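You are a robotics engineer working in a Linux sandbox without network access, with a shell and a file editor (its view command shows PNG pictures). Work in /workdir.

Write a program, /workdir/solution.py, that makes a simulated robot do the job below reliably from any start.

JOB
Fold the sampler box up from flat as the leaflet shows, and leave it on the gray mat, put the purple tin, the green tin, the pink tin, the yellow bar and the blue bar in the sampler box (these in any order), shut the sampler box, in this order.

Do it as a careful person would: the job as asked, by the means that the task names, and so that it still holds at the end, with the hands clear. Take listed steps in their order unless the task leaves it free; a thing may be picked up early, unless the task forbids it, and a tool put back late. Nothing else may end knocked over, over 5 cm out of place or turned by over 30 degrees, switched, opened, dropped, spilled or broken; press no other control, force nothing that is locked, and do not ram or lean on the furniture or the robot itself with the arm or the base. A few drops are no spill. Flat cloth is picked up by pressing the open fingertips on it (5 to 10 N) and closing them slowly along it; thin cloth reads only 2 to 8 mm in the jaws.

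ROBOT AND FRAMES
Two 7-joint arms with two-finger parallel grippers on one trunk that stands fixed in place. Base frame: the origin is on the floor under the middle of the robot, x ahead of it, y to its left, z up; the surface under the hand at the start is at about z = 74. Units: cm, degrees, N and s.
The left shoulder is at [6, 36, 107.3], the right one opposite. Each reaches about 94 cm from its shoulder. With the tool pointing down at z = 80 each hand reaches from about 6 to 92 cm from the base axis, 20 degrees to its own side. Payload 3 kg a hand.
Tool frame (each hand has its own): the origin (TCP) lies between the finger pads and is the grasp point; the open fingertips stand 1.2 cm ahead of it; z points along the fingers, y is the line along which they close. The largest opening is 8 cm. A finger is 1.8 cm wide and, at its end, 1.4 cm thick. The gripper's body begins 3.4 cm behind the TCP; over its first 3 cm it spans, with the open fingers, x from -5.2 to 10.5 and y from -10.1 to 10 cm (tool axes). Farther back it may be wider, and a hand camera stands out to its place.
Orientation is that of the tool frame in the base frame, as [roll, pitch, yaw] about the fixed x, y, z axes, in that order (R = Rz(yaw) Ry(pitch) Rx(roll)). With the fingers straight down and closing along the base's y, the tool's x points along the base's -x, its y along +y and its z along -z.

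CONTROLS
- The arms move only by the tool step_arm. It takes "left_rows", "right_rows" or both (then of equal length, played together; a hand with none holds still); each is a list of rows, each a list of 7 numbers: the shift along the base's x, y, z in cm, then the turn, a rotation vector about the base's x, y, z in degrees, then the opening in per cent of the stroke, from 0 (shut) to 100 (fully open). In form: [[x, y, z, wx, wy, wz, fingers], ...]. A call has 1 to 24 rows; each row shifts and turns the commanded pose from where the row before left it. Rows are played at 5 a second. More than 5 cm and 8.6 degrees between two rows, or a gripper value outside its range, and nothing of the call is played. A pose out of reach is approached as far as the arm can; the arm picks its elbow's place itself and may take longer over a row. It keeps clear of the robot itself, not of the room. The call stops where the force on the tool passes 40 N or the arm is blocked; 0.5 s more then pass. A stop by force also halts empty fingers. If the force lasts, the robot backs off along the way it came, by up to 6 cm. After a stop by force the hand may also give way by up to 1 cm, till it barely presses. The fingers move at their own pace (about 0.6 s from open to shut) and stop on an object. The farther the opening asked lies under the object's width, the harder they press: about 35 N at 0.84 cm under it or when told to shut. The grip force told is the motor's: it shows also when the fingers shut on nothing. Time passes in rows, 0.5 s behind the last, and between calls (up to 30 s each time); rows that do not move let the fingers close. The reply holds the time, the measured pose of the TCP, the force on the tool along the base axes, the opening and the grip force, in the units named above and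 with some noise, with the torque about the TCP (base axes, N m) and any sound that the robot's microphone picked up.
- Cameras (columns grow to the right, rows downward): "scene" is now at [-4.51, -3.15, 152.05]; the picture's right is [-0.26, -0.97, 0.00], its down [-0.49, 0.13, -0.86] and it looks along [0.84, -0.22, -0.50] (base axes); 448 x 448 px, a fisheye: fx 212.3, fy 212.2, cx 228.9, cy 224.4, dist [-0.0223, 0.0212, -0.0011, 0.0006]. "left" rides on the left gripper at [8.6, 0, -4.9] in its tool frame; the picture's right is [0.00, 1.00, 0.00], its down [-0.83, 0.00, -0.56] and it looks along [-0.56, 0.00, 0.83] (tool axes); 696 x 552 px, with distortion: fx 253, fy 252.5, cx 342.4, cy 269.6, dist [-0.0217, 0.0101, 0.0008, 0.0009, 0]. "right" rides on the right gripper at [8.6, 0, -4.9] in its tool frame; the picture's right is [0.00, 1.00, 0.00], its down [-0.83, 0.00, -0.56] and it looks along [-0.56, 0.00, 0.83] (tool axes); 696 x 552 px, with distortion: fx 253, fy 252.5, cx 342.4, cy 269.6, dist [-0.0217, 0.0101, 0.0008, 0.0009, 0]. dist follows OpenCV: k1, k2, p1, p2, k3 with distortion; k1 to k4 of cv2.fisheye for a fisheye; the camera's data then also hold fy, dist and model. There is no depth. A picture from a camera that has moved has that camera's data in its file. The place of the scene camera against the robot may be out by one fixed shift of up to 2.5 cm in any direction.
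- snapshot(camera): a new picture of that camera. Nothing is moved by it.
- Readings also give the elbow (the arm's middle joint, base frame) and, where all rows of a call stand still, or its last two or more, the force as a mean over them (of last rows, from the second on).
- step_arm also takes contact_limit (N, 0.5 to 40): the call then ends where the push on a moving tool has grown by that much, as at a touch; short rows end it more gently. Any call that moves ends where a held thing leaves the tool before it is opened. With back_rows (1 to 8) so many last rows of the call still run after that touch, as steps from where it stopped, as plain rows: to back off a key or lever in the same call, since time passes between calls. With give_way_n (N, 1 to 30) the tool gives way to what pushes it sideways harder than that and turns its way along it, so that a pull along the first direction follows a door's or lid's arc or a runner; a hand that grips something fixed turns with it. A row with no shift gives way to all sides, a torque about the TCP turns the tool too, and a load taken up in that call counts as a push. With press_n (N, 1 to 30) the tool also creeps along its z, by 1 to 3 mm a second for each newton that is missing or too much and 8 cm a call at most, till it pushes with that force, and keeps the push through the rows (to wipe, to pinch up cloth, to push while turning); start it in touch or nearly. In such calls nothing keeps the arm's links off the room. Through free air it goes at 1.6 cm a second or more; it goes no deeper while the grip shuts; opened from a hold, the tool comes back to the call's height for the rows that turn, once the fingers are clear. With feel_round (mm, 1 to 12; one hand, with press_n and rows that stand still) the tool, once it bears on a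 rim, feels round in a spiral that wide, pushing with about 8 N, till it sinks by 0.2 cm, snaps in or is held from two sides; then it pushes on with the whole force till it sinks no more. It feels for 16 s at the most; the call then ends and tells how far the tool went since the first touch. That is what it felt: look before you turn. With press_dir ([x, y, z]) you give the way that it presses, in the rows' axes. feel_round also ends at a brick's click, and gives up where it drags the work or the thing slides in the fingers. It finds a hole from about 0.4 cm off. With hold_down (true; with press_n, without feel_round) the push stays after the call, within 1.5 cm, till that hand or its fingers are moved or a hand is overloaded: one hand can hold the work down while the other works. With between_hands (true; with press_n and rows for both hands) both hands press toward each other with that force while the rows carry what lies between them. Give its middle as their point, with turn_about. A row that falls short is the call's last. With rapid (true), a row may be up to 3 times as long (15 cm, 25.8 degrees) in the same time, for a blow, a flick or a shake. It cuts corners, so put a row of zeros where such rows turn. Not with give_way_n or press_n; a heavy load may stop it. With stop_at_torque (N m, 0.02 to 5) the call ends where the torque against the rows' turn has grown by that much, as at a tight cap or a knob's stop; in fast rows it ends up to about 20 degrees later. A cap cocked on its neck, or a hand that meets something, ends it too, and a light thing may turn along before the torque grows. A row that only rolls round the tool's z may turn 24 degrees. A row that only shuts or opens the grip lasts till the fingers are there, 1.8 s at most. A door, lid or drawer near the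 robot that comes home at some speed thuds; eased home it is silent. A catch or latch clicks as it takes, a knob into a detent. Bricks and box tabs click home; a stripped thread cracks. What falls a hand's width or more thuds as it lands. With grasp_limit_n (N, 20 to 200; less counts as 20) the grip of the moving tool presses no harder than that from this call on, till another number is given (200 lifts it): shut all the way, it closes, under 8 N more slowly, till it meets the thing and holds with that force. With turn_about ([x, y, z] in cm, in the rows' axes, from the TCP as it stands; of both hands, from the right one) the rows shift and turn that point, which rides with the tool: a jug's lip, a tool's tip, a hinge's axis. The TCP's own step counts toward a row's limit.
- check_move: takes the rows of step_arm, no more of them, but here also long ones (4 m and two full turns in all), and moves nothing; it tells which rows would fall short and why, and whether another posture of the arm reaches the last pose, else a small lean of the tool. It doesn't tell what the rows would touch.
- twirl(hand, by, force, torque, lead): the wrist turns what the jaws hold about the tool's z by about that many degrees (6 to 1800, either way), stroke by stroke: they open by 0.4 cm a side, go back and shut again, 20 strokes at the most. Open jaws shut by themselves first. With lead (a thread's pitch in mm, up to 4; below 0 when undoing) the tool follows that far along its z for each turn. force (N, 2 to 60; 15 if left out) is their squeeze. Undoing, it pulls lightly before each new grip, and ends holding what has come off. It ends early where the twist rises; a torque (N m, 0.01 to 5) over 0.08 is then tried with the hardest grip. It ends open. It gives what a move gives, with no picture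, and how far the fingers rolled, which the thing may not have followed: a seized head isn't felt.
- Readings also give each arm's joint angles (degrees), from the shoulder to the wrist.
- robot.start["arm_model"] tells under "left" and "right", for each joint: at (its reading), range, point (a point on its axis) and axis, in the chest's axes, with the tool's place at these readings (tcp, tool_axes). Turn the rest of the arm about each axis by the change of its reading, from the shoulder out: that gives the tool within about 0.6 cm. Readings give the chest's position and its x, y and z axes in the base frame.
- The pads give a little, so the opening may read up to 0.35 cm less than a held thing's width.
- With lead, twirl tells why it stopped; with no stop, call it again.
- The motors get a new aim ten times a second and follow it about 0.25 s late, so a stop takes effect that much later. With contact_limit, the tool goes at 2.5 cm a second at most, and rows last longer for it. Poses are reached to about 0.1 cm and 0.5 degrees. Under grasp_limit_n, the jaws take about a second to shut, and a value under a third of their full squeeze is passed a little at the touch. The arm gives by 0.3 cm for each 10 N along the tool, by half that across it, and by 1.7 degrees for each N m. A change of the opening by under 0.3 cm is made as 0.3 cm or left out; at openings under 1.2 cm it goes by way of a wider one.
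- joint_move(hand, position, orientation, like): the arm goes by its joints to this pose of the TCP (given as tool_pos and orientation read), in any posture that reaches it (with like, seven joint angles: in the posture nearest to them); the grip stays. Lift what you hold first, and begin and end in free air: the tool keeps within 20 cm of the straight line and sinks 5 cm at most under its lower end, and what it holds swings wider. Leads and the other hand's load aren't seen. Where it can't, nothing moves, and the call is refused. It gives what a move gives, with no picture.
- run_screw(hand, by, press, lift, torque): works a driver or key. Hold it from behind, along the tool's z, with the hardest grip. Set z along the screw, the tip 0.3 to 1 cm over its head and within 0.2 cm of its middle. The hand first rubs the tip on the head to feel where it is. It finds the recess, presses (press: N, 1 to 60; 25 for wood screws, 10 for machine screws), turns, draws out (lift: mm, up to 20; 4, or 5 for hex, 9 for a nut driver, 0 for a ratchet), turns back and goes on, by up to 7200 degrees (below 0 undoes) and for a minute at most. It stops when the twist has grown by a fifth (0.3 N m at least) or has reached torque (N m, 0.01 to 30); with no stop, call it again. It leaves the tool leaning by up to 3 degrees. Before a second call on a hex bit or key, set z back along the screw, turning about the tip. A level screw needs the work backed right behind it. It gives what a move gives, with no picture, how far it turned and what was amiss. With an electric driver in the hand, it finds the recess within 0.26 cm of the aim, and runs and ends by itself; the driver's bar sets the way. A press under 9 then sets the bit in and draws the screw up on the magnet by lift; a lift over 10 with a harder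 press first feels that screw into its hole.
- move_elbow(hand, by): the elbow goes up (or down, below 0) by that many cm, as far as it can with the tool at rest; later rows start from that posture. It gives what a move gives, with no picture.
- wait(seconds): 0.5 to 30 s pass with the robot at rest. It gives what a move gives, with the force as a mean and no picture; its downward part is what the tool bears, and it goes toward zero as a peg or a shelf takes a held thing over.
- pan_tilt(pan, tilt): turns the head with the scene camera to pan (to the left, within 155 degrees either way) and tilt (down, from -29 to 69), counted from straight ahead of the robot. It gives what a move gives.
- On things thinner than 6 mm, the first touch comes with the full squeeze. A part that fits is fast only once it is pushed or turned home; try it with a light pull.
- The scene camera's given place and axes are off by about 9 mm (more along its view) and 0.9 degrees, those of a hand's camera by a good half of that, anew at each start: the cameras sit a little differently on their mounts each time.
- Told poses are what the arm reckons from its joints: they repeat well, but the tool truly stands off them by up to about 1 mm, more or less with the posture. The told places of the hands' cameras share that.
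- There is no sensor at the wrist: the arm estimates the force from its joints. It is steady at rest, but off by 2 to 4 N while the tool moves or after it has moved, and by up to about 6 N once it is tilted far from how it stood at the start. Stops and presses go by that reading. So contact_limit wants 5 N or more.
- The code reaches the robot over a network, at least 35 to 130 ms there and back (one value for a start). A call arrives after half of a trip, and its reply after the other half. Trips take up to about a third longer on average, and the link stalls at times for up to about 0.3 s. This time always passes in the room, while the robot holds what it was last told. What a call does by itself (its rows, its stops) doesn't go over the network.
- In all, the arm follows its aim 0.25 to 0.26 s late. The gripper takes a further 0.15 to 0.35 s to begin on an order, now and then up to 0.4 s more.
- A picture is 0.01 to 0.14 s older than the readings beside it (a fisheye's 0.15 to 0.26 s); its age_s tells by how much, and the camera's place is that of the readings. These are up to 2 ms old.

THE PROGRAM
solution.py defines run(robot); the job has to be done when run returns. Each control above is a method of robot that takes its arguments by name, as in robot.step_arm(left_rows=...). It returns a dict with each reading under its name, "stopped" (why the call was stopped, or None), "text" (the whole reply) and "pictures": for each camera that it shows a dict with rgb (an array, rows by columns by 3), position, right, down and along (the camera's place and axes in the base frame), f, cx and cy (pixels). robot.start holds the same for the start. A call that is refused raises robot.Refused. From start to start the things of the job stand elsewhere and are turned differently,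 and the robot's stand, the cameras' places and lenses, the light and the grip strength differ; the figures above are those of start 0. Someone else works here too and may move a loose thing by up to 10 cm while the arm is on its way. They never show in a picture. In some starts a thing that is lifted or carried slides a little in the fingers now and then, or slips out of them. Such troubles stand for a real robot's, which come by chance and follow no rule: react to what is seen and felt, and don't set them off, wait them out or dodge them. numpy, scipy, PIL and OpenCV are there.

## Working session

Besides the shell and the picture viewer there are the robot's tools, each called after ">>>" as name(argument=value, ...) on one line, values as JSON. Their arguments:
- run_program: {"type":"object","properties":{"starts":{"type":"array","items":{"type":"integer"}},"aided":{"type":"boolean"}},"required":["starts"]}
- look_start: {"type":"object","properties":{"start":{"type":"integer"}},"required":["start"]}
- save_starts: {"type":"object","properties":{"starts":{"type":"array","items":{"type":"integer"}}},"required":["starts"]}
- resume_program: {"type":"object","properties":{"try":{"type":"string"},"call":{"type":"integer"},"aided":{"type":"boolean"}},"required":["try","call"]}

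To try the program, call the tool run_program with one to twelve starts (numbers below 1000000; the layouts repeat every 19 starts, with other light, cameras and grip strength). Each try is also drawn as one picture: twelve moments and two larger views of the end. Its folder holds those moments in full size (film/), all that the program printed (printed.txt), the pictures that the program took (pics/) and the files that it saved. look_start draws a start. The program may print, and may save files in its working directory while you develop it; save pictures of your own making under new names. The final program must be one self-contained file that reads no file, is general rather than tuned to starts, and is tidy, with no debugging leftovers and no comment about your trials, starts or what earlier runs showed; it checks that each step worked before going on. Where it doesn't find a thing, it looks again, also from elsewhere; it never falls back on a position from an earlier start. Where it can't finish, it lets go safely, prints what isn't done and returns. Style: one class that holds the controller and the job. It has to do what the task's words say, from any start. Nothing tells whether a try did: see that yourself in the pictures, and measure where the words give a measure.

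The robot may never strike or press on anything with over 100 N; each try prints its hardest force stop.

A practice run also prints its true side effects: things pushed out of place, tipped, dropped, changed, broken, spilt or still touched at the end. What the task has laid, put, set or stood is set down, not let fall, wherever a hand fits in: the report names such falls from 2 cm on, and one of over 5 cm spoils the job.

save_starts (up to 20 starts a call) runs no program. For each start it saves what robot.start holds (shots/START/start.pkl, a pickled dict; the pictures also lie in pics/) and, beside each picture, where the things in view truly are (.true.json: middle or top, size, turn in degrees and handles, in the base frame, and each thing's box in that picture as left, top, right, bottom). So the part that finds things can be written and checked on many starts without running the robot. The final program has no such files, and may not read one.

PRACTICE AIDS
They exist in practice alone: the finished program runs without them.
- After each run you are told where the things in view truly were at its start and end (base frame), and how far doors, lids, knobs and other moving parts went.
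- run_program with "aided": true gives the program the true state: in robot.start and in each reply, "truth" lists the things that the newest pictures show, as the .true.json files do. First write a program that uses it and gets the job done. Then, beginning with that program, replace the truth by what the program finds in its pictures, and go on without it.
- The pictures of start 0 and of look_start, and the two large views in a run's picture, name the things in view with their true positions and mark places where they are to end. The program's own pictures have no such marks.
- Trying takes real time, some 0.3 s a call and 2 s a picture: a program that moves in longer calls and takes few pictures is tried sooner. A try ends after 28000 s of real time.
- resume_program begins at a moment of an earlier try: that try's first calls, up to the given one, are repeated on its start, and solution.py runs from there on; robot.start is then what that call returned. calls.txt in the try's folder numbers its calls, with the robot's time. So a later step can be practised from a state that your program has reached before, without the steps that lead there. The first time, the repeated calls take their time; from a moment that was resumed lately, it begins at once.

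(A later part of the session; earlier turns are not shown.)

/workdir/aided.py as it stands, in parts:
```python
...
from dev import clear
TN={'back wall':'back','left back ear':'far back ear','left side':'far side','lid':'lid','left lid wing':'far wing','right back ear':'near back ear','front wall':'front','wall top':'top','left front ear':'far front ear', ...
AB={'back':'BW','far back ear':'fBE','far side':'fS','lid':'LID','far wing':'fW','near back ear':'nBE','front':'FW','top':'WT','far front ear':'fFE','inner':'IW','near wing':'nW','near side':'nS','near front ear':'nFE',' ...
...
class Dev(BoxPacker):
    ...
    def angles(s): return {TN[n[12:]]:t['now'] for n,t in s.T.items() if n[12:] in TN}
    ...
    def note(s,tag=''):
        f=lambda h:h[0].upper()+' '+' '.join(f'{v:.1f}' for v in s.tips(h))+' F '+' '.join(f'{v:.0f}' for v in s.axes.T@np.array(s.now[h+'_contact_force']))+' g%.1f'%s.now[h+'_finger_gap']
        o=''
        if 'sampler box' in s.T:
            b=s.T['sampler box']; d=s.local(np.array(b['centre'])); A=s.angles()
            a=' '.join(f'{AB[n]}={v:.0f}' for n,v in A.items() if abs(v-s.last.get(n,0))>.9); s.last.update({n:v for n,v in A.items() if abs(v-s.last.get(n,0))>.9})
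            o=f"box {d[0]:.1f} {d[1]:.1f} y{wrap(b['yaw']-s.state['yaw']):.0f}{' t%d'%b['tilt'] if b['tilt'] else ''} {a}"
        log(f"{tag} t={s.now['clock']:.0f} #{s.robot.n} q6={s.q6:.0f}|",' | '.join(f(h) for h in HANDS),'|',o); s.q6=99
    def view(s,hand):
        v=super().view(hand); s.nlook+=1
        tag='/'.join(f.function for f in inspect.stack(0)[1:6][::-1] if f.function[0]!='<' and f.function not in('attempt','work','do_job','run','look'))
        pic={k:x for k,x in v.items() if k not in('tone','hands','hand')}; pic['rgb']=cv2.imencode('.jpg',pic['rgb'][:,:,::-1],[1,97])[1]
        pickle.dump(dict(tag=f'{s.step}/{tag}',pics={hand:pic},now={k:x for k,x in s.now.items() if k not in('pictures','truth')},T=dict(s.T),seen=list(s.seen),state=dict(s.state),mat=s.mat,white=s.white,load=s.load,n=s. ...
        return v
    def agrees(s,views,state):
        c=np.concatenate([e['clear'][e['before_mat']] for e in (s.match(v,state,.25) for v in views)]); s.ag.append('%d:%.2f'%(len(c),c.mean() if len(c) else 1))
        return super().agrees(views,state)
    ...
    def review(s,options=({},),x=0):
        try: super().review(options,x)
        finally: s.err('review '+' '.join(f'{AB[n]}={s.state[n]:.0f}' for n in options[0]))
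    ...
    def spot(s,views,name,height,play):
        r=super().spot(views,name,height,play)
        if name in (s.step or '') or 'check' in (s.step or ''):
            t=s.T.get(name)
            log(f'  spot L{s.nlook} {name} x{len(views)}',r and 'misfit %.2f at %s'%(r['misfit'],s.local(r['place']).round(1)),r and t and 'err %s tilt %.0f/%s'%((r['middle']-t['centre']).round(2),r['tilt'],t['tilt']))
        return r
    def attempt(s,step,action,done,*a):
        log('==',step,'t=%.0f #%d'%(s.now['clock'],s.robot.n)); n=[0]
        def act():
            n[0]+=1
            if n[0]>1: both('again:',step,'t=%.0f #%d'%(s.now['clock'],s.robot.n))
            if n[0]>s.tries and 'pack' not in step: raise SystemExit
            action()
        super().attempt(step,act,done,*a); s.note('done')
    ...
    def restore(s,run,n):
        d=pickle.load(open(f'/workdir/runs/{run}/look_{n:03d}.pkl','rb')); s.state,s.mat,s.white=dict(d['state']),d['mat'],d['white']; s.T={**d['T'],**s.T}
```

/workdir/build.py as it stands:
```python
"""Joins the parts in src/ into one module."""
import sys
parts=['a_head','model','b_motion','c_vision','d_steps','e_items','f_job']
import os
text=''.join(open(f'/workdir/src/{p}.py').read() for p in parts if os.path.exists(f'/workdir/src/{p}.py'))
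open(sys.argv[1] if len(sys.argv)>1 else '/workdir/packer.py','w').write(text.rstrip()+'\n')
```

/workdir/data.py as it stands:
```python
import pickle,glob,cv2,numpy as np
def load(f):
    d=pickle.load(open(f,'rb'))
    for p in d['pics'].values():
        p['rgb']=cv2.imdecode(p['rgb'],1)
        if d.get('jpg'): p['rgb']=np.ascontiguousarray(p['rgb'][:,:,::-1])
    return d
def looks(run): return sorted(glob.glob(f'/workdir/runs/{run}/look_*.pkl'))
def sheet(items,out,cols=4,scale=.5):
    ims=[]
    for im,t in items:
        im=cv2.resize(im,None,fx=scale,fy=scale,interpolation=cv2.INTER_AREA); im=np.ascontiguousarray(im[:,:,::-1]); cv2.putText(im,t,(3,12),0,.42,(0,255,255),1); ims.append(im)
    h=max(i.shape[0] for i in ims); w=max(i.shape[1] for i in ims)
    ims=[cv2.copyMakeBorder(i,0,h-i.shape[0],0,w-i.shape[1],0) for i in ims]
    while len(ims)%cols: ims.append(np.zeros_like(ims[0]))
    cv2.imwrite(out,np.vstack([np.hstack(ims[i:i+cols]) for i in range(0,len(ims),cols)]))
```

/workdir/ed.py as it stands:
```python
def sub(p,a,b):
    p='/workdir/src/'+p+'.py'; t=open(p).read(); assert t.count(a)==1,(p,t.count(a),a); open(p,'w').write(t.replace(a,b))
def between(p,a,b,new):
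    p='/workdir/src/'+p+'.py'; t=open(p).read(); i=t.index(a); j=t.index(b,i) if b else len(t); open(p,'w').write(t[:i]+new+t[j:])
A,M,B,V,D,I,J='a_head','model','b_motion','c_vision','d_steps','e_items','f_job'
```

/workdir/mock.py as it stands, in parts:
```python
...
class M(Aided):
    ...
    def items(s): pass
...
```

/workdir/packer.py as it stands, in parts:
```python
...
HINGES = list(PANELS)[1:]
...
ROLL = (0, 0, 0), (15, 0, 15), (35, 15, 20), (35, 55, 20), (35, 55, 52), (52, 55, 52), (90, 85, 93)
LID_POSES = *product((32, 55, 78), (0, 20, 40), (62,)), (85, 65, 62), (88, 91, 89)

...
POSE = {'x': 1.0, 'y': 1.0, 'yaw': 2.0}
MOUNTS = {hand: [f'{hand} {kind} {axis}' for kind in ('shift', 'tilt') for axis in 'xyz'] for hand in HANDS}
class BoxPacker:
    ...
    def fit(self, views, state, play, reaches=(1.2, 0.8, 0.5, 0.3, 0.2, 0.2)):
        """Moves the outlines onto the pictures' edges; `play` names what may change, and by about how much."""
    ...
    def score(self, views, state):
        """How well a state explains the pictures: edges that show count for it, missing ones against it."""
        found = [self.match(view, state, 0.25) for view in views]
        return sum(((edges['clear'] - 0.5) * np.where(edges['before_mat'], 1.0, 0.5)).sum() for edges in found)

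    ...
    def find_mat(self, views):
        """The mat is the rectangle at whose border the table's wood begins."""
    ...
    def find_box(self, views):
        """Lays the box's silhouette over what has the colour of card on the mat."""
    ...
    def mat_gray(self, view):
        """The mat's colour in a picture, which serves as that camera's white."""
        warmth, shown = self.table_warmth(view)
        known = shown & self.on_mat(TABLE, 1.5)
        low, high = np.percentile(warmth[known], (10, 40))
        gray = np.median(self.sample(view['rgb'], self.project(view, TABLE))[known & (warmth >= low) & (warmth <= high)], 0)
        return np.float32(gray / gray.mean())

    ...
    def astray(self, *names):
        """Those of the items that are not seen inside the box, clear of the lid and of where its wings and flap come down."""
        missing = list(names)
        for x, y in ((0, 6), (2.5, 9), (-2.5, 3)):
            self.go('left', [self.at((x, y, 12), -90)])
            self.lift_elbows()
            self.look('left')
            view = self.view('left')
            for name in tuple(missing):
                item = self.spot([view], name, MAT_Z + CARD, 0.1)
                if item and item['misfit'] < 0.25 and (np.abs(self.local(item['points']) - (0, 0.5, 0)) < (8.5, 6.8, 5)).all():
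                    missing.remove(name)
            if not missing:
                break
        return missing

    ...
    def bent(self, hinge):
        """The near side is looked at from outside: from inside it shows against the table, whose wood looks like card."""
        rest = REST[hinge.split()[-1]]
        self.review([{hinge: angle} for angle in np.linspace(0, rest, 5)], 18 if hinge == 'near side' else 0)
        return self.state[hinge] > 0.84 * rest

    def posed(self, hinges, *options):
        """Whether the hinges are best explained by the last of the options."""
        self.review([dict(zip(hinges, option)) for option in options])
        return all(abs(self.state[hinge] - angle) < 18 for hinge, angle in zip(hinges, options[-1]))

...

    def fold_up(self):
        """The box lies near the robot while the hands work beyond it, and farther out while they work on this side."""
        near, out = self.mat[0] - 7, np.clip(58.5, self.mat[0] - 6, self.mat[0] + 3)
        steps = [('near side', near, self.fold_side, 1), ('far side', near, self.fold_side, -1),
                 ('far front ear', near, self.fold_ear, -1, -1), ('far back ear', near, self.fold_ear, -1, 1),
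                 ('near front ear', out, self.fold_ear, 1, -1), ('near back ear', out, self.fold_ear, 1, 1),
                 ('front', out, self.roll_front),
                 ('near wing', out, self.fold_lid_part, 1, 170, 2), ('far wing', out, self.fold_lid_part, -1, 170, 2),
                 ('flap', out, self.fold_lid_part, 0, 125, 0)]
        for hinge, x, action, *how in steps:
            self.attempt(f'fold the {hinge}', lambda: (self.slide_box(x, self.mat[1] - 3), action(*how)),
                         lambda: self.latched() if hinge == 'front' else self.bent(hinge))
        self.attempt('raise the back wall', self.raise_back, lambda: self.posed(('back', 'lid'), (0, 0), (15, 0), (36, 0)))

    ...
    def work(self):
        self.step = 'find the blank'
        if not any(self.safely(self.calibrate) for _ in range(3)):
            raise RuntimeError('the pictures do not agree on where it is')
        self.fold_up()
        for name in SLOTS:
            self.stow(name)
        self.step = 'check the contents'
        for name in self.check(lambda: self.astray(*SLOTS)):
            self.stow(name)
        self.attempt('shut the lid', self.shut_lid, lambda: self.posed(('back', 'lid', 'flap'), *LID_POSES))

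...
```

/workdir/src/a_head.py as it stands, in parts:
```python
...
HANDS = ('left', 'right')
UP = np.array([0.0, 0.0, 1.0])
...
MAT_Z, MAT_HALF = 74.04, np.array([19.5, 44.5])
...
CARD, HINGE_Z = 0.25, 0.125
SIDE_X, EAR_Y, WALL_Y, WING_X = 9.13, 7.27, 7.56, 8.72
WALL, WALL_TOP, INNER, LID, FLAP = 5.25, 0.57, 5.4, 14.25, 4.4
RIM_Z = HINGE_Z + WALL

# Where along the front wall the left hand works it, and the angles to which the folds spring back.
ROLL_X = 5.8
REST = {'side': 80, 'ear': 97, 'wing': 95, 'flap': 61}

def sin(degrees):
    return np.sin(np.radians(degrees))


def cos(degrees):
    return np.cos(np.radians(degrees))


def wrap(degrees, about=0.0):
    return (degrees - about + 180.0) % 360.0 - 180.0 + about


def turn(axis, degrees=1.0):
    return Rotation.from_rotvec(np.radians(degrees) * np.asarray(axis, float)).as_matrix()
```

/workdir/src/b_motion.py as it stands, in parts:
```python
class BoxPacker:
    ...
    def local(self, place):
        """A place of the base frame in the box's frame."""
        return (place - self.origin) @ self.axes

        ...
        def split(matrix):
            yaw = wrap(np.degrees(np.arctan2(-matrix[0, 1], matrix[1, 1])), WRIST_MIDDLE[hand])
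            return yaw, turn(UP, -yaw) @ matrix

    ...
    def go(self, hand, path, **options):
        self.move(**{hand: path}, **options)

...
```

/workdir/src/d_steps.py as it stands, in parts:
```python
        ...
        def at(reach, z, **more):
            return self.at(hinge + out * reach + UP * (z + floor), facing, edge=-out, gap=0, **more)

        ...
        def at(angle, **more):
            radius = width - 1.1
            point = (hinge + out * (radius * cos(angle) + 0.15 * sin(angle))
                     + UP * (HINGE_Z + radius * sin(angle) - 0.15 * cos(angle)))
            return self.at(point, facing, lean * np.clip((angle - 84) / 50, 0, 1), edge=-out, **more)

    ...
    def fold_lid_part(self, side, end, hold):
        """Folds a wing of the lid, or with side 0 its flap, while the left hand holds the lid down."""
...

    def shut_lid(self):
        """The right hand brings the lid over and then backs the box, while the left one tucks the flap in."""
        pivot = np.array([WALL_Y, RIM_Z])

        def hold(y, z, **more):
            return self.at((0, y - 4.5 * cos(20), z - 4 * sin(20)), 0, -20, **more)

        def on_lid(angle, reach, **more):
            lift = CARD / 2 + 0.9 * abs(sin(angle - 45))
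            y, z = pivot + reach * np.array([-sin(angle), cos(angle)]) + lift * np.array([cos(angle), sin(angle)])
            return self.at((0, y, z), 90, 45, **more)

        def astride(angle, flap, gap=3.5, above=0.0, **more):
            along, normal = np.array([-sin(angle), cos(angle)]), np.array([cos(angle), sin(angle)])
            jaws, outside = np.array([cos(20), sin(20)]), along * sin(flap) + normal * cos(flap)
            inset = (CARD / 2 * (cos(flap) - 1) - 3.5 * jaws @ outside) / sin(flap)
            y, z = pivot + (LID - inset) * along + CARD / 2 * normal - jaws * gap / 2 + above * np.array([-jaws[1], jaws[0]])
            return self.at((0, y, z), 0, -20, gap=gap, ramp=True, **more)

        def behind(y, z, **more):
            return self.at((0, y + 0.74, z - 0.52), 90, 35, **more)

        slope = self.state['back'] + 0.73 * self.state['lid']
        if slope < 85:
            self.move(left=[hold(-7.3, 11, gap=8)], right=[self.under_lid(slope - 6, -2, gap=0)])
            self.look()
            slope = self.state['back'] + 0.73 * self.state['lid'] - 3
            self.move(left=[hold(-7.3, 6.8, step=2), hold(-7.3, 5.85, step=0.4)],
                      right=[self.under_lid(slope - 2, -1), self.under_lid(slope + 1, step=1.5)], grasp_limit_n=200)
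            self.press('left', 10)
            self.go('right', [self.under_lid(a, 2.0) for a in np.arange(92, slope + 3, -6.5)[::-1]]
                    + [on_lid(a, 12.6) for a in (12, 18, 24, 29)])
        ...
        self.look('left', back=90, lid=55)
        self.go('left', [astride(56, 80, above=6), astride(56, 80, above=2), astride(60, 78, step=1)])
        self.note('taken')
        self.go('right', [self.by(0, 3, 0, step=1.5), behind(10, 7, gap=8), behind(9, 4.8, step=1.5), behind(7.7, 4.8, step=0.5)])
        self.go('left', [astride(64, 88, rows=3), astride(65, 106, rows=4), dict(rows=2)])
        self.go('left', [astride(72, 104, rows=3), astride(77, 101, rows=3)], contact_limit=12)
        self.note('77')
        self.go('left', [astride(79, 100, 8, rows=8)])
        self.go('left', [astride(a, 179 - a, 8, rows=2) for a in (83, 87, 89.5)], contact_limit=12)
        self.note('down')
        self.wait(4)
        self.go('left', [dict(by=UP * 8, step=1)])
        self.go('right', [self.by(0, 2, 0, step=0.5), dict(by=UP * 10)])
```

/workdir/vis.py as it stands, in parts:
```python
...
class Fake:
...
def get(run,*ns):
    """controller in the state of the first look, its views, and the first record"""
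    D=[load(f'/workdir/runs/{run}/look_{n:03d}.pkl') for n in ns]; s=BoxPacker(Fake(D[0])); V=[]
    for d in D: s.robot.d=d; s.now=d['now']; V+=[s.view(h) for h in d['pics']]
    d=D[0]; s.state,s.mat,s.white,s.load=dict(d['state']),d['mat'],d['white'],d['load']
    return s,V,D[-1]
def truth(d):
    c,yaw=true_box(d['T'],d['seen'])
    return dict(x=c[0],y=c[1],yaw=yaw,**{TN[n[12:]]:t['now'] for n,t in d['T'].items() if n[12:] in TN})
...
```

```bash
cd /workdir && cat > t_end.py <<'EOF'
import sys,glob,pickle,os
os.environ['OMP_NUM_THREADS']=os.environ['OPENBLAS_NUM_THREADS']='1'
from multiprocessing import Pool
from vis import *
cv2.setNumThreads(1)
def one(a):
    run,n=a; s,V,d=get(run,n); out=[]
    T=truth(d)
    for name in ('yellow bar','blue bar'):
        t=d['T'][name]; p=(np.array(t['centre'])-[T['x'],T['y'],74.04])@turn(UP,T['yaw'])
        if abs(p[1])>5: continue
        it=s.spot(V,name,MAT_Z+CARD,.1)
        if it and it['misfit']<.25:
            a=wrap(2*(t['yaw']-T['yaw']-90))/2
            out.append((run,n,name,np.abs(s.local(it['points'])[:,0]).max(),abs(p[0])+2.6+1.63*abs(sin(a))))
    return out
if __name__=='__main__':
    jobs=[]
    for r in sorted(glob.glob('runs/0[67][39]_*')+glob.glob('runs/057_*')+glob.glob('runs/059_*')):
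        run=os.path.basename(r)
        for i,f in enumerate(looks(run)):
            d=pickle.load(open(f,'rb'))
            if d['tag'].endswith('astray') : jobs.append((run,i+1))
    print(len(jobs))
    R=[x for o in Pool(os.cpu_count()).map(one,jobs) for x in o]
    for name in ('yellow bar','blue bar'):
        E=np.array([r[3:] for r in R if r[2]==name]); e=E[:,0]-E[:,1]
        print(name,len(E),'est',np.percentile(E[:,0],[0,50,90,98,100]).round(2),'true',np.percentile(E[:,1],[0,50,90,100]).round(2),'err',np.percentile(e,[0,5,50,95,100]).round(2))
EOF
python3 t_end.py
cat > t_208.py <<'EOF'
import json,glob
from vis import *
from PIL import Image
def views(s,run,names):
    P={}
    for n in names:
        j=json.load(open(f'runs/{run}/pics/{n}.json')); j={k:np.array(v) if isinstance(v,list) else v for k,v in j.items()}
        j['rgb']=np.array(Image.open(f'runs/{run}/pics/{n}.png').convert('RGB')); h=n.split('_')[1]; P[h]=j
        A=np.column_stack([j['right'],j['down'],j['along']]); C=np.array([[0,1,0],[-.83,0,-.56],[-.56,0,.83]]).T
        R=Rotation.from_matrix(A@np.linalg.inv(C)); s.now[h+'_tool_pos']=j['position']-R.as_matrix()@[8.6,0,-4.9]; s.now[h+'_orientation']=R.as_euler('xyz',degrees=True)
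    s.robot.d=dict(pics=P); return [s.view(h) for h in P]
def setup(run):
    s=BoxPacker(Fake(dict(now={h+'_finger_gap':8. for h in HANDS})))
    N=[os.path.basename(f)[:-4] for f in sorted(glob.glob(f'runs/{run}/pics/*.png'))][3:]
    V=views(s,run,N[:2]); s.find_mat(V); s.white={v['hand']:s.mat_gray(v) for v in V}
    s.state.update(x=s.mat[0],y=s.mat[1]); s.state=s.find_box(V)
    for k in (2,4,6): V+=views(s,run,N[k:k+2])
    s.state=s.fit(V,s.state,{'x':2.,'y':2.,'yaw':3.,**dict.fromkeys(MOUNTS['left']+MOUNTS['right'],.5)},(2,1.5,1,.6,.4,.2,.2,.2))
    return s,N
import os
if __name__=='__main__':
    s,N=setup('082_start208'); V=views(s,'082_start208',N[-2:])
    s.state.update(x=58.7,y=-13.4,yaw=180.,**dict.fromkeys(HINGES,90.)); s.state.update({'near wing':96,'far wing':98})
    for o in [*LID_POSES[-2:],(87,82,93)]:
        o=dict(zip(('back','lid','flap'),o)); t=s.fit(V,{**s.state,**o},{**POSE,**dict.fromkeys(o,8.)})
        print(o,{k:round(t[k],1) for k in [*o,*POSE]},round(s.score(V,t)),[s.agrees([v],t) for v in V])
EOF
python3 t_208.py
```

```text
114
yellow bar 72 est [7.65 8.02 8.25 8.36 8.43] true [7.78 7.89 8.17 8.18] err [-0.23 -0.06  0.1   0.21  0.25]
blue bar 54 est [7.75 7.91 8.05 8.1  8.34] true [7.74 7.85 7.91 7.93] err [-0.06 -0.    0.07  0.23  0.49]
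{'back': 85, 'lid': 65, 'flap': 62} {'back': np.float64(88.1), 'lid': np.float64(61.4), 'flap': np.float64(61.5), 'x': np.float64(58.8), 'y': np.float64(-13.6), 'yaw': np.float64(180.3)} 93 [np.True_, np.True_]
{'back': 88, 'lid': 91, 'flap': 89} {'back': np.float64(87.8), 'lid': np.float64(83.0), 'flap': np.float64(87.3), 'x': np.float64(58.8), 'y': np.float64(-13.6), 'yaw': np.float64(180.2)} 182 [np.True_, np.True_]
{'back': 87, 'lid': 82, 'flap': 93} {'back': np.float64(87.9), 'lid': np.float64(82.9), 'flap': np.float64(90.7), 'x': np.float64(58.8), 'y': np.float64(-13.6), 'yaw': np.float64(180.2)} 182 [np.True_, np.True_]
```

```bash
cd /workdir && cp -r src src_082 && python3 - <<'EOF'
from ed import *
sub(J,"('near wing', out, self.fold_lid_part, 1, 170, 2), ('far wing', out, self.fold_lid_part, -1, 170, 2),",
      "('near wing', out, self.fold_lid_part, 1, 165, 2), ('far wing', out, self.fold_lid_part, -1, 163, 2),")
sub(A,"'wing': 95,","'wing': 92,")
sub(I,"< (8.5, 6.8, 5)","< (8.4, 6.8, 5)")
sub(M,"(85, 65, 62), (88, 91, 89)","(85, 65, 62), (87, 78, 97), (88, 91, 89)")
sub(J,"""    def fold_up(self):""",'''    def is_shut(self):
        """Whether the lid went all the way down under the fingers and has stayed there."""
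        tucked = self.posed(('back', 'lid', 'flap'), *LID_POSES)
        return tucked and self.state['back'] + self.state['lid'] > 173 and not self.trouble

    def fold_up(self):''')
sub(J,"self.attempt('shut the lid', self.shut_lid, lambda: self.posed(('back', 'lid', 'flap'), *LID_POSES))","self.attempt('shut the lid', self.shut_lid, self.is_shut)")
sub(D,'''    def shut_lid(self):
        """The right hand brings the lid over and then backs the box, while the left one tucks the flap in."""
        pivot = np.array([WALL_Y, RIM_Z])

''','''    def astride(self, angle, flap, gap=3.5, above=0.0, **more):
        """The left fingers on the lid and on its flap, with the lid leaning over by `angle` and the flap bent by `flap`."""
        along, normal = np.array([-sin(angle), cos(angle)]), np.array([cos(angle), sin(angle)])
        jaws, outside = np.array([cos(20), sin(20)]), along * sin(flap) + normal * cos(flap)
        inset = (CARD / 2 * (cos(flap) - 1) - 3.5 * jaws @ outside) / sin(flap)
        y, z = LID_PIVOT + (LID - inset) * along + CARD / 2 * normal - jaws * gap / 2 + above * np.array([-jaws[1], jaws[0]])
        return self.at((0, y, z), 0, -20, gap=gap, ramp=True, **more)

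    def tuck_flap(self):
        """The right hand brings the lid over and then backs the box, while the left one tucks the flap in."""
''')
sub(D,"y, z = pivot + reach","y, z = LID_PIVOT + reach")
sub(D,'''        def astride(angle, flap, gap=3.5, above=0.0, **more):
            along, normal = np.array([-sin(angle), cos(angle)]), np.array([cos(angle), sin(angle)])
            jaws, outside = np.array([cos(20), sin(20)]), along * sin(flap) + normal * cos(flap)
            inset = (CARD / 2 * (cos(flap) - 1) - 3.5 * jaws @ outside) / sin(flap)
            y, z = pivot + (LID - inset) * along + CARD / 2 * normal - jaws * gap / 2 + above * np.array([-jaws[1], jaws[0]])
            return self.at((0, y, z), 0, -20, gap=gap, ramp=True, **more)

''','')
sub(D,"        slope = self.state['back'] + 0.73 * self.state['lid']\n        if slope < 85:","        astride, slope = self.astride, self.state['back'] + 0.73 * self.state['lid']\n        if slope < 85:")
sub(D,'''        self.go('left', [astride(a, 179 - a, 8, rows=2) for a in (83, 87, 89.5)], contact_limit=12)
        self.note('down')
''','''
    def shut_lid(self):
        """Tucks the flap in, unless it is in already, and presses the lid down."""
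        if self.state['back'] + self.state['lid'] < 160:
            self.tuck_flap()
        else:
            self.go('left', [self.astride(70, 109, 8, above=4), self.astride(70, 109, 8, step=2)])
        self.go('left', [self.astride(a, 179 - a, 8, rows=2) for a in (83, 87, 89.5)], contact_limit=18)
        self.note('down')
''')
sub(A,"RIM_Z = HINGE_Z + WALL\n","LID_PIVOT = np.array([WALL_Y, HINGE_Z + WALL])\n")
EOF
grep -n "RIM_Z" src/*.py; python3 build.py; sed -n '/def astride/,$p' src/d_steps.py; for r in 079_start102 079_start112 079_start115; do grep -n -B3 "== fold the near wing" runs/$r/trace.txt | cut -c1-150; done
```

```text
    def astride(self, angle, flap, gap=3.5, above=0.0, **more):
        """The left fingers on the lid and on its flap, with the lid leaning over by `angle` and the flap bent by `flap`."""
        along, normal = np.array([-sin(angle), cos(angle)]), np.array([cos(angle), sin(angle)])
        jaws, outside = np.array([cos(20), sin(20)]), along * sin(flap) + normal * cos(flap)
        inset = (CARD / 2 * (cos(flap) - 1) - 3.5 * jaws @ outside) / sin(flap)
        y, z = LID_PIVOT + (LID - inset) * along + CARD / 2 * normal - jaws * gap / 2 + above * np.array([-jaws[1], jaws[0]])
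        return self.at((0, y, z), 0, -20, gap=gap, ramp=True, **more)

    def tuck_flap(self):
        """The right hand brings the lid over and then backs the box, while the left one tucks the flap in."""
        def hold(y, z, **more):
            return self.at((0, y - 4.5 * cos(20), z - 4 * sin(20)), 0, -20, **more)

        def on_lid(angle, reach, **more):
            lift = CARD / 2 + 0.9 * abs(sin(angle - 45))
            y, z = LID_PIVOT + reach * np.array([-sin(angle), cos(angle)]) + lift * np.array([cos(angle), sin(angle)])
            return self.at((0, y, z), 90, 45, **more)

        def behind(y, z, **more):
            return self.at((0, y + 0.74, z - 0.52), 90, 35, **more)

        astride, slope = self.astride, self.state['back'] + 0.73 * self.state['lid']
        if slope < 85:
            self.move(left=[hold(-7.3, 11, gap=8)], right=[self.under_lid(slope - 6, -2, gap=0)])
            self.look()
            slope = self.state['back'] + 0.73 * self.state['lid'] - 3
            self.move(left=[hold(-7.3, 6.8, step=2), hold(-7.3, 5.85, step=0.4)],
                      right=[self.under_lid(slope - 2, -1), self.under_lid(slope + 1, step=1.5)], grasp_limit_n=200)
            self.press('left', 10)
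            self.go('right', [self.under_lid(a, 2.0) for a in np.arange(92, slope + 3, -6.5)[::-1]]
                    + [on_lid(a, 12.6) for a in (12, 18, 24, 29)])
            self.note('29')
            self.go('left', [dict(by=UP, step=0.7), hold(-13, 7.5, step=2), hold(-15, 16, gap=3.5)])
        else:
            self.move(left=[hold(-15, 16, gap=3.5)], right=[on_lid(-35, 12.6, gap=0)], grasp_limit_n=200)
            self.look()
            self.go('right', [on_lid(a, 12.6) for a in range(-27, 30, 7)])
        self.go('right', [on_lid(36, 12.6), on_lid(43, 12.3), on_lid(50, 11.8), on_lid(56, 11), on_lid(56, 6, step=1.2)])
        self.look('left', back=90, lid=55)
        self.go('left', [astride(56, 80, above=6), astride(56, 80, above=2), astride(60, 78, step=1)])
        self.note('taken')
        self.go('right', [self.by(0, 3, 0, step=1.5), behind(10, 7, gap=8), behind(9, 4.8, step=1.5), behind(7.7, 4.8, step=0.5)])
        self.go('left', [astride(64, 88, rows=3), astride(65, 106, rows=4), dict(rows=2)])
        self.go('left', [astride(72, 104, rows=3), astride(77, 101, rows=3)], contact_limit=12)
        self.note('77')
        self.go('left', [astride(79, 100, 8, rows=8)])

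    def shut_lid(self):
        """Tucks the flap in, unless it is in already, and presses the lid down."""
        if self.state['back'] + self.state['lid'] < 160:
            self.tuck_flap()
        else:
            self.go('left', [self.astride(70, 109, 8, above=4), self.astride(70, 109, 8, step=2)])
        self.go('left', [self.astride(a, 179 - a, 8, rows=2) for a in (83, 87, 89.5)], contact_limit=18)
        self.note('down')
        self.wait(4)
        self.go('left', [dict(by=UP * 8, step=1)])
        self.go('right', [self.by(0, 2, 0, step=0.5), dict(by=UP * 10)])

73-seat t=292 #184 q6=23| L 5.7 -6.9 0.9 F 6 -3 26 g2.5 | R 0.1 16.1 2.9 F -0 1 -1 g7.9 | box 0.0 0.2 y-0 nFE=90 WT=89 IW=91
74-  review FW=89 WT=77 IW=98 L62 85:1.00 218:0.90 at 58.1 -13.8 181.0 err 0.17 -0.00 -0.2 WT 89:77 IW 90:98
75-done t=297 #188 q6=30| L 0.0 -12.1 14.1 F 1 3 -1 g2.5 | R -0.1 21.8 14.1 F 0 -1 0 g7.9 | box 0.2 -0.0 y0 nFE=90 fFE=90
76:== fold the near wing t=297 #188
74-seat t=278 #182 q6=22| L 5.6 -6.9 0.9 F 6 -4 26 g2.5 | R -0.0 16.1 2.9 F -1 1 -2 g8.0 | box 0.0 0.3 y0 IW=90 WT=89
75-  review FW=89 WT=76 IW=99 L60 109:0.98 229:0.93 at 58.9 -14.2 181.4 err 0.15 0.04 -0.1 IW 90:99 WT 89:76
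76-done t=282 #186 q6=30| L 0.1 -12.2 14.1 F 1 0 0 g2.5 | R 0.1 21.7 14.1 F -1 0 -1 g8.0 | box 0.2 0.0 y1 fFE=90
77:== fold the near wing t=282 #186
72-seat t=287 #180 q6=23| L 5.7 -7.0 0.9 F 8 -7 25 g2.5 | R 0.0 16.0 3.0 F -2 -0 -2 g8.0 | box 0.1 0.0 y-0 WT=89 IW=90
73-  review FW=89 WT=84 IW=93 L60 84:1.00 189:0.90 at 58.4 -14.3 180.2 err 0.12 -0.14 -0.2 
74-done t=291 #184 q6=30| L -0.0 -12.2 14.1 F 2 -1 -1 g2.5 | R -0.1 21.8 14.0 F -4 -1 -1 g8.0 | box 0.1 -0.1 y-0 
75:== fold the near wing t=291 #184
```

```bash
cd /workdir && cat > wing_test.py <<'EOF'
import sys
sys.path.insert(0,'/workdir')
from aided import *
def test(robot,run,look,ends,interrupt):
    s=Dev(robot); s.tries=3; s.restore(run,look)
    s.locked='front','top','inner','near side','far side','near front ear','far front ear'; s.state.update(dict.fromkeys(s.locked,90.))
    s.step='x'; s.review()
    for hinge,*how in (('near wing',1,ends[0],2),('far wing',-1,ends[1],2),('flap',0,125,0)):
        s.attempt(hinge,lambda:s.fold_lid_part(*how),lambda:s.bent(hinge))
    s.attempt('raise the back wall', s.raise_back, lambda: s.posed(('back', 'lid'), (0, 0), (15, 0), (36, 0)))
    A=s.angles(); print('wings',A['near wing'],A['far wing'])
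    if interrupt:
        real=s.tuck_flap
        def cut(): real(); raise RuntimeError('cut')
        s.tuck_flap=cut
    s.attempt('shut',s.shut_lid,s.is_shut)
    A=s.angles(); print({AB[k]:(A[k],round(s.state[k])) for k in('back','lid','flap','near wing','far wing')})
EOF
cat > solution.py <<'EOF'
import sys
sys.path.insert(0,'/workdir')
from wing_test import test
def run(robot): test(robot,'079_start102',62,(165,163),True)
EOF
```

```text
(no output)
```

>>> resume_program(try="079_start102", call=188, aided=true)

```text
start 102: the program ran to its end; ended at 544 s after 141 calls; force stops 0; side effects: none; picture: runs/086_start102/film.png
truly, at the start (base frame, cm): sampler box middle [57.2, -8.2, 74.2], turned -160.0 degrees; gray mat top [62.1, -11.0, 74.0], turned -90.0 degrees; purple tin middle [64.5, 22.4, 75.9], turned -104.0 degrees; sampler box inside top [57.3, -8.3, 74.3], turned -160.0 degrees; green tin middle [55.8, 24.6, 75.9], turned -104.0 degrees; pink tin middle [47.1, 26.8, 75.9], turned -104.0 degrees; yellow bar middle [62.5, 30.8, 75.9], turned -104.0 degrees; blue bar middle [52.8, 33.2, 75.9], turned -104.0 degrees; sampler box right side middle [46.1, -12.1, 74.2], turned to 0.0 degrees (shut 90.0, open 0.0); sampler box right front ear middle [42.7, -2.5, 74.2], turned to -0.0 degrees (shut 90.0, open 0.0); sampler box front wall middle [53.8, 1.4, 74.2], turned to -0.0 degrees (shut 90.0, open 0.0); cream prep board middle [56.7, 28.2, 74.5], turned -104.0 degrees; sampler box wall top middle [52.8, 4.2, 74.2], turned to -0.0 degrees (shut 90.0, open 0.0); sampler box right back ear middle [49.5, -21.7, 74.2], turned to 0.0 degrees (shut 90.0, open 0.0); sampler box inner wall middle [51.9, 6.9, 74.2],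 turned to -0.0 degrees (shut 90.0, open 0.0); sampler box back wall middle [60.6, -17.8, 74.2], turned to -0.0 degrees (shut 90.0, open 0.0)
truly, at the end (base frame, cm): gray mat top [62.1, -11.0, 74.0], turned -90.0 degrees; purple tin middle [64.5, 22.5, 75.9], turned -104.0 degrees; green tin middle [55.8, 24.6, 75.9], turned -104.0 degrees; pink tin middle [47.1, 26.8, 75.9], turned -104.0 degrees; yellow bar middle [62.5, 30.8, 75.9], turned -104.0 degrees; blue bar middle [52.8, 33.2, 75.9], turned -104.0 degrees; sampler box lid flap middle [57.3, 18.6, 80.0], turned to 93.5 degrees (shut 90.0, open 0.0); sampler box wall top middle [57.4, 19.4, 79.4], turned to 87.9 degrees (shut 90.0, open 0.0); sampler box front wall middle [57.5, 19.7, 76.8], turned to 89.5 degrees (shut 90.0, open 0.0); cream prep board middle [56.7, 28.2, 74.5], turned -104.0 degrees; sampler box lid middle [56.3, 11.4, 80.8], turned to 81.6 degrees (shut 90.0, open 0.0); sampler box right lid wing middle [47.9, 13.3, 78.9], turned to 92.2 degrees (shut 90.0, open 0.0); sampler box left lid wing middle [65.0, 10.9, 78.9], turned to 91.1 degrees (shut 90.0, open 0.0); sampler box right side middle [47.4, 13.5, 76.8], turned to 89.1 degrees (shut 90.0, open 0.0); sampler box left side middle [65.5, 10.9, 76.8], turned to 89.1 degrees (shut 90.0, open 0.0); sampler box back wall middle [55.4, 4.6, 76.8], turned to 86.9 degrees (shut 90.0, open 0.0)
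truly, parts that move: sampler box right side turns from 90 (shut) to 0 (open) degrees: 0 at the start, -0.1 to 141.7 on the way, 89.1 at the end; sampler box right front ear turns from 90 (shut) to 0 (open) degrees: -0 at the start, -11.9 to 172 on the way, 89.6 at the end; sampler box front wall turns from 90 (shut) to 0 (open) degrees: -0 at the start, -0 to 90.5 on the way, 89.5 at the end; sampler box wall top turns from 90 (shut) to 0 (open) degrees: -0 at the start, -0 to 97.7 on the way, 87.9 at the end; sampler box right back ear turns from 90 (shut) to 0 (open) degrees: 0 at the start, -11.9 to 172 on the way, 93.4 at the end; sampler box inner wall turns from 90 (shut) to 0 (open) degrees: -0 at the start, -0 to 107.5 on the way, 91.3 at the end; sampler box back wall turns from 90 (shut) to 0 (open) degrees: -0 at the start, -0.3 to 90.6 on the way, 86.9 at the end; sampler box right lid wing turns from 90 (shut) to 0 (open) degrees: 0 at the start, 0 to 164.7 on the way, 92.2 at the end
wings 92.3 91.1
shut: the box is not as it was
again: shut t=480 #102
shut: the box is not as it was
again: shut t=509 #121
shut: cut
again: shut t=544 #141
```

```bash
cd /workdir && cat runs/086_start102/trace.txt | tail -24 | cut -c1-200; cat > solution.py <<'EOF'
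import sys
sys.path.insert(0,'/workdir')
from wing_test import test
def run(robot): test(robot,'079_start102',62,(154,150),False)
EOF
```

```text
== shut t=453 #83
  look L22 167:0.94 at 57.9 -13.1 180.9 err -0.04 0.01 -0.4 
29 t=465 #91 q6=19| L -0.1 -11.5 4.0 F 1 1 10 g8.0 | R 0.0 1.8 16.6 F -1 -1 1 g0.0 | box -0.0 0.0 y0 t1 FW=90 LID=28
  MOVED sampler box [-0.2 13.5  0. ] tilt 0 t=465
  MOVED sampler box [-0.1  3.1  0. ] tilt 0 t=468
  look L23 131:0.22 at 57.9 -13.1 180.9 err 0.26 -16.59 -0.2 BW 41:30 LID 10:2
>> shut: the box is not as it was
  review BW=33 LID=18 FL=60 L27 78:0.08 186:0.98 at 57.6 3.6 180.6 err -0.02 0.06 -0.7 BW 41:33 LID 9:18
>> again: shut t=480 #102
  look L29 171:0.96 at 57.6 3.5 180.8 err -0.04 0.03 -0.4 
29 t=493 #110 q6=19| L -0.1 -11.5 4.0 F 1 -1 8 g8.0 | R -0.0 1.8 16.6 F -1 -1 2 g0.0 | box -0.0 0.0 y0 BW=41
  MOVED sampler box [-0.4  7.4  0. ] tilt 0 t=493
  look L30 115:0.34 at 57.6 3.5 180.8 err 0.76 -7.97 4.7 BW 70:41 LID 15:6
>> shut: the box is not as it was
  review BW=33 LID=22 FL=57 L34 58:0.07 205:0.99 at 57.1 11.2 178.0 err 0.08 0.09 0.1 BW 62:33 LID 14:22
>> again: shut t=509 #121
  look L36 173:0.96 at 57.0 11.2 178.2 err 0.04 0.06 0.3 BW 62:43
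29 t=521 #128 q6=19| L -0.1 -11.6 4.0 F 2 0 9 g8.0 | R 0.0 1.8 16.5 F -2 0 1 g0.0 | box -0.1 0.1 y-0 FW=90 BW=62
  look L37 147:0.99 at 56.9 11.3 176.6 err -0.11 0.06 -0.7 
taken t=528 #132 q6=20| L -0.0 -5.0 11.3 F -1 1 1 g3.5 | R -0.2 2.8 8.9 F -1 -1 1 g0.0 | box -0.0 0.5 y0 BW=90 FL=70 LID=60
77 t=534 #135 q6=16| L -0.0 -4.8 7.5 F -2 3 2 g3.5 | R -0.1 8.5 4.3 F -1 2 1 g8.0 | box -0.0 0.2 y0 FL=98 LID=76
>> shut: cut
  review BW=88 LID=80 FL=93 L39 129:1.00 92:0.93 at 56.6 12.2 172.3 err 0.15 0.04 0.5 
>> again: shut t=544 #141
```

>>> resume_program(try="079_start102", call=188, aided=true)

```text
start 102: the program ran to its end; ended at 543 s after 139 calls; force stops 0; side effects: none; picture: runs/087_start102/film.png
truly, at the start (base frame, cm): sampler box middle [57.2, -8.2, 74.2], turned -160.0 degrees; gray mat top [62.1, -11.0, 74.0], turned -90.0 degrees; purple tin middle [64.5, 22.4, 75.9], turned -104.0 degrees; sampler box inside top [57.3, -8.3, 74.3], turned -160.0 degrees; green tin middle [55.8, 24.6, 75.9], turned -104.0 degrees; pink tin middle [47.1, 26.8, 75.9], turned -104.0 degrees; yellow bar middle [62.5, 30.8, 75.9], turned -104.0 degrees; blue bar middle [52.8, 33.2, 75.9], turned -104.0 degrees; sampler box right side middle [46.1, -12.1, 74.2], turned to 0.0 degrees (shut 90.0, open 0.0); sampler box right front ear middle [42.7, -2.5, 74.2], turned to -0.0 degrees (shut 90.0, open 0.0); sampler box front wall middle [53.8, 1.4, 74.2], turned to -0.0 degrees (shut 90.0, open 0.0); cream prep board middle [56.7, 28.2, 74.5], turned -104.0 degrees; sampler box wall top middle [52.8, 4.2, 74.2], turned to -0.0 degrees (shut 90.0, open 0.0); sampler box right back ear middle [49.5, -21.7, 74.2], turned to 0.0 degrees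 (shut 90.0, open 0.0); sampler box inner wall middle [51.9, 6.9, 74.2], turned to -0.0 degrees (shut 90.0, open 0.0); sampler box back wall middle [60.6, -17.8, 74.2], turned to -0.0 degrees (shut 90.0, open 0.0)
truly, at the end (base frame, cm): gray mat top [62.1, -11.0, 74.0], turned -90.0 degrees; purple tin middle [64.5, 22.5, 75.9], turned -104.0 degrees; green tin middle [55.8, 24.8, 75.9], turned -104.0 degrees; pink tin middle [47.1, 26.8, 75.9], turned -104.0 degrees; yellow bar middle [62.5, 30.8, 75.9], turned -104.0 degrees; blue bar middle [52.8, 33.2, 75.9], turned -104.0 degrees; sampler box wall top middle [57.3, 19.4, 79.4], turned to 87.9 degrees (shut 90.0, open 0.0); sampler box lid flap middle [57.2, 18.7, 77.7], turned to 90.0 degrees (shut 90.0, open 0.0); sampler box front wall middle [57.3, 19.7, 76.8], turned to 89.5 degrees (shut 90.0, open 0.0); cream prep board middle [56.7, 28.2, 74.5], turned -104.0 degrees; sampler box lid middle [56.3, 11.6, 79.7], turned to 89.7 degrees (shut 90.0, open 0.0); sampler box right lid wing middle [47.6, 13.2, 77.6], turned to 87.9 degrees (shut 90.0, open 0.0); sampler box right side middle [47.3, 13.4, 76.8], turned to 89.1 degrees (shut 90.0, open 0.0); sampler box left side middle [65.4, 11.0, 76.8], turned to 89.1 degrees (shut 90.0, open 0.0); sampler box back wall middle [55.3, 4.6, 76.8], turned to 88.3 degrees (shut 90.0, open 0.0); box leaflet middle [90.1, -11.0, 87.3], turned -90.0 degrees
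truly, parts that move: sampler box right side turns from 90 (shut) to 0 (open) degrees: 0 at the start, 0 to 89.2 on the way, 89.1 at the end; sampler box right front ear turns from 90 (shut) to 0 (open) degrees: -0 at the start, -0 to 90.2 on the way, 89.6 at the end; sampler box front wall turns from 90 (shut) to 0 (open) degrees: -0 at the start, -0 to 90.4 on the way, 89.5 at the end; sampler box wall top turns from 90 (shut) to 0 (open) degrees: -0 at the start, -0 to 88.9 on the way, 87.9 at the end; sampler box right back ear turns from 90 (shut) to 0 (open) degrees: 0 at the start, 0 to 94 on the way, 92.9 at the end; sampler box inner wall turns from 90 (shut) to 0 (open) degrees: -0 at the start, -0 to 91.6 on the way, 91.3 at the end; sampler box back wall turns from 90 (shut) to 0 (open) degrees: -0 at the start, -0 to 90.6 on the way, 88.3 at the end; sampler box left front ear turns from 90 (shut) to 0 (open) degrees: 89.6 at the start, 89.6 to 89.6 on the way, 89.6 at the end
wings 84.9 82.5
shut: the box is not as it was
again: shut t=475 #99
shut: the box is not as it was
again: shut t=501 #117
{'BW': (88.3, 89), 'LID': (89.7, 86), 'FL': (90.0, 89), 'nW': (87.9, 86), 'fW': (87.9, 82)}
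```

```bash
cd /workdir && cp final_082.py solution.py; cat runs/087_start102/trace.txt | tail -14 | cut -c1-200
```

```text
29 t=486 #106 q6=20| L -0.1 -11.5 4.0 F 3 1 7 g8.0 | R -0.0 1.8 16.6 F -1 -0 2 g0.0 | box 0.1 0.0 y0 FW=90 BW=42 LID=28
  MOVED sampler box [-0.4  7.4  0. ] tilt 0 t=486
  look L28 117:0.34 at 57.7 3.5 181.0 err 0.86 -7.97 4.9 BW 70:49 LID 14:-7
>> shut: the box is not as it was
  review BW=35 LID=18 FL=60 L32 60:0.10 202:0.99 at 57.0 11.2 178.3 err 0.07 -0.01 0.4 BW 61:35
>> again: shut t=501 #117
  look L34 171:0.97 at 57.0 11.2 178.2 err 0.09 0.02 0.3 BW 61:43
29 t=512 #124 q6=14| L -0.1 -11.5 4.0 F 0 0 8 g8.0 | R 0.0 1.8 16.5 F -1 -2 2 g0.0 | box -0.0 0.0 y-0 BW=61
  look L35 140:0.97 at 56.7 11.3 176.6 err -0.17 0.01 -0.4 
taken t=520 #128 q6=14| L -0.0 -5.0 11.3 F -1 3 -1 g3.5 | R -0.3 2.8 9.0 F -1 -1 1 g0.0 | box -0.1 0.5 y0 BW=91 nW=87 FL=69 LID=60 fW=87
77 t=527 #131 q6=13| L -0.0 -4.9 7.4 F -0 -0 4 g3.5 | R -0.1 8.5 4.3 F -1 2 0 g8.0 | box -0.1 0.1 y0 FL=99 LID=77
down t=531 #133 q6=13| L -0.1 -7.3 4.6 F 3 2 11 g7.9 | R -0.0 8.5 4.3 F -1 -0 0 g8.0 | box 0.5 -0.9 y-5 nBE=93 BW=88 FL=90 LID=89 fBE=93
  review BW=89 LID=86 FL=89 L37 143:1.00 101:0.88 at 56.4 12.2 172.7 err 0.13 -0.01 0.5 
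done t=543 #139 q6=13| L 0.5 -14.1 17.0 F -1 2 -0 g8.0 | R -2.7 33.7 18.0 F 1 -1 -0 g8.0 | box 0.1 0.0 y-1 
```

```bash
cd /workdir && python3 - <<'EOF'
from ed import *
sub(J,"self.fold_lid_part, 1, 165, 2)","self.fold_lid_part, 1, 163, 2)")
sub(A,"'wing': 92,","'wing': 91,")
EOF
python3 build.py
for r in runs/05[4679]_* runs/069_* runs/073_* runs/079_*; do [ -f $r/trace.txt ] && grep -q "== shut the lid" $r/trace.txt && echo -n "${r#runs/}: " && sed -n '/== shut the lid/,$p' $r/trace.txt | grep "^29\|MOVED\|again\|^  look" | sed 's/.*| box/box/; s/ L[0-9]* [0-9:. ]*at/ at/; s/ err.*//' | tr '\n' ';' | cut -c1-200 && echo; done | grep -v '^$'; grep -l "shut the lid" runs/06[8]_*/printed.txt runs/072_*/printed.txt runs/082_*/printed.txt; grep -B2 "== shut the lid" runs/079_start102/trace.txt | cut -c1-100;  sed -n '/== shut the lid/,$p' runs/079_start102/trace.txt | head -2
```

```text
054_start19:   look at 55.4 -14.2 183.9;box 0.0 0.0 y0 LID=28;  look at 55.3 -13.9 183.6;  look at 55.2 -13.2 183.7;>> again: shut the lid t=579 #370;  look at 55.2 -13.8 184.2;box 0.0 0.0 y-0 BW=80 FL=62 LID=53;>
056_start20:   look at 56.9 -13.7 177.5;box 0.1 0.0 y0 LID=28;  look at 56.8 -13.4 177.5;
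056_start45:   look at 55.9 -13.0 181.6;box 0.1 -0.1 y0 LID=28;  look at 55.9 -12.9 181.8;
056_start49:   look at 55.2 -13.7 180.0;box 0.1 0.2 y0 FW=90 fFE=90 LID=29;  look at 55.1 -13.6 179.4;
057_start42:   look at 54.8 -4.1 181.8;box -0.1 -0.1 y0 LID=28;  look at 55.0 -3.6 181.5;
057_start51:   look at 55.9 -13.2 180.5;box -0.1 -0.1 y-1 LID=28;  look at 55.9 -13.0 180.6;
057_start52:   look at 55.9 -8.1 181.1;box -0.1 0.1 y-0 FL=62 LID=29;  look at 55.9 -7.9 181.2;
057_start53:   look at 55.7 -13.1 183.5;box -0.2 0.1 y-0 LID=28;  look at 55.9 -13.2 183.1;
057_start54:   look at 60.1 -8.1 180.5;box -0.1 0.0 y-0 LID=28;  look at 60.0 -7.7 180.3;
059_start55:   look at 58.3 -13.9 181.8;box -0.0 -0.1 y0 LID=28;  look at 58.2 -13.7 180.9;
059_start56:   look at 58.0 -14.0 180.2;box -0.1 -0.1 y-0 LID=28;  look at 58.0 -13.9 179.9;
059_start57:   look at 58.4 -13.6 180.1;box -0.1 0.0 y-0 LID=28;  look at 58.3 -13.3 180.0;
059_start59:   look at 58.6 -3.9 181.3;box 0.2 -0.0 y-0 LID=28;  look at 58.5 -3.5 181.6;
059_start60:   look at 54.5 -8.3 181.5;box -0.1 -0.1 y0 LID=28;  look at 54.4 -8.1 181.2;
059_start62:   look at 57.7 -14.0 180.4;box -0.1 -0.1 y1 LID=28;  look at 57.7 -13.8 180.1;
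059_start63:   look at 58.1 -9.2 181.4;box -0.1 -0.1 y-0 LID=28;  look at 58.0 -9.0 181.3;
069_start100:   look at 58.3 -12.9 183.7;box -0.0 -0.0 y0 LID=28;  look at 58.4 -12.7 184.1;
069_start102:   look at 57.9 -12.9 182.5;box 0.0 -0.0 y-0 LID=29;  look at 57.7 -12.7 181.6;
069_start108:   look at 54.6 -13.6 182.7;box 0.1 -0.1 y0 LID=28;  look at 54.5 -13.4 182.6;
073_start111:   look at 60.5 -9.9 181.5;box 0.0 -0.0 y-0 LID=29;  look at 60.4 -9.7 181.7;
079_start102:   look at 58.6 -13.0 183.7;box 0.1 0.0 y0 LID=29;  look at 58.5 -12.6 183.7;
079_start112:   look at 58.7 -13.4 181.5;box 0.2 0.1 y-0 LID=29;  look at 58.5 -13.1 181.4;
079_start114:   look at 58.2 -14.0 182.1;box -0.0 -0.0 y-0 LID=28;  look at 58.1 -13.8 182.1;
079_start115:   look at 58.0 -13.6 181.0;box -0.0 -0.2 y0 LID=28;  look at 57.9 -13.3 180.4;
079_start116:   look at 57.3 -5.0 181.9;box -0.1 -0.2 y0 LID=28;  look at 57.4 -4.8 182.6;
runs/082_start208/printed.txt
  spot L125 blue bar x1 misfit 0.01 at [-5.2 -1.8  0.2] err [ 0.14 -0.02 -0.02] tilt 0/0
  spot L125 purple tin x1 misfit 0.02 at [ 0.1 -1.3  0.3] err [ 0.09  0.06 -0.  ] tilt 0/0
== shut the lid t=676 #405
== shut the lid t=676 #405
  look L127 163:0.93 at 58.6 -13.0 183.7 err 0.06 0.04 -0.2 
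```

```bash
cd /workdir && cat > solution.py <<'EOF'
import sys
sys.path.insert(0,'/workdir')
from aided import *
def run(robot):
    s=Dev(robot); s.tries=3; s.restore('079_start102',125)
    s.locked='front','top','inner','near side','far side','near front ear','far front ear'
    real=s.tuck_flap
    def cut(): real(); raise RuntimeError('cut')
    s.tuck_flap=cut
    s.attempt('shut',s.shut_lid,s.is_shut)
    A=s.angles(); print({AB[k]:(A[k],round(s.state[k])) for k in('back','lid','flap','near wing','far wing')})
EOF
```

```text
(no output)
```

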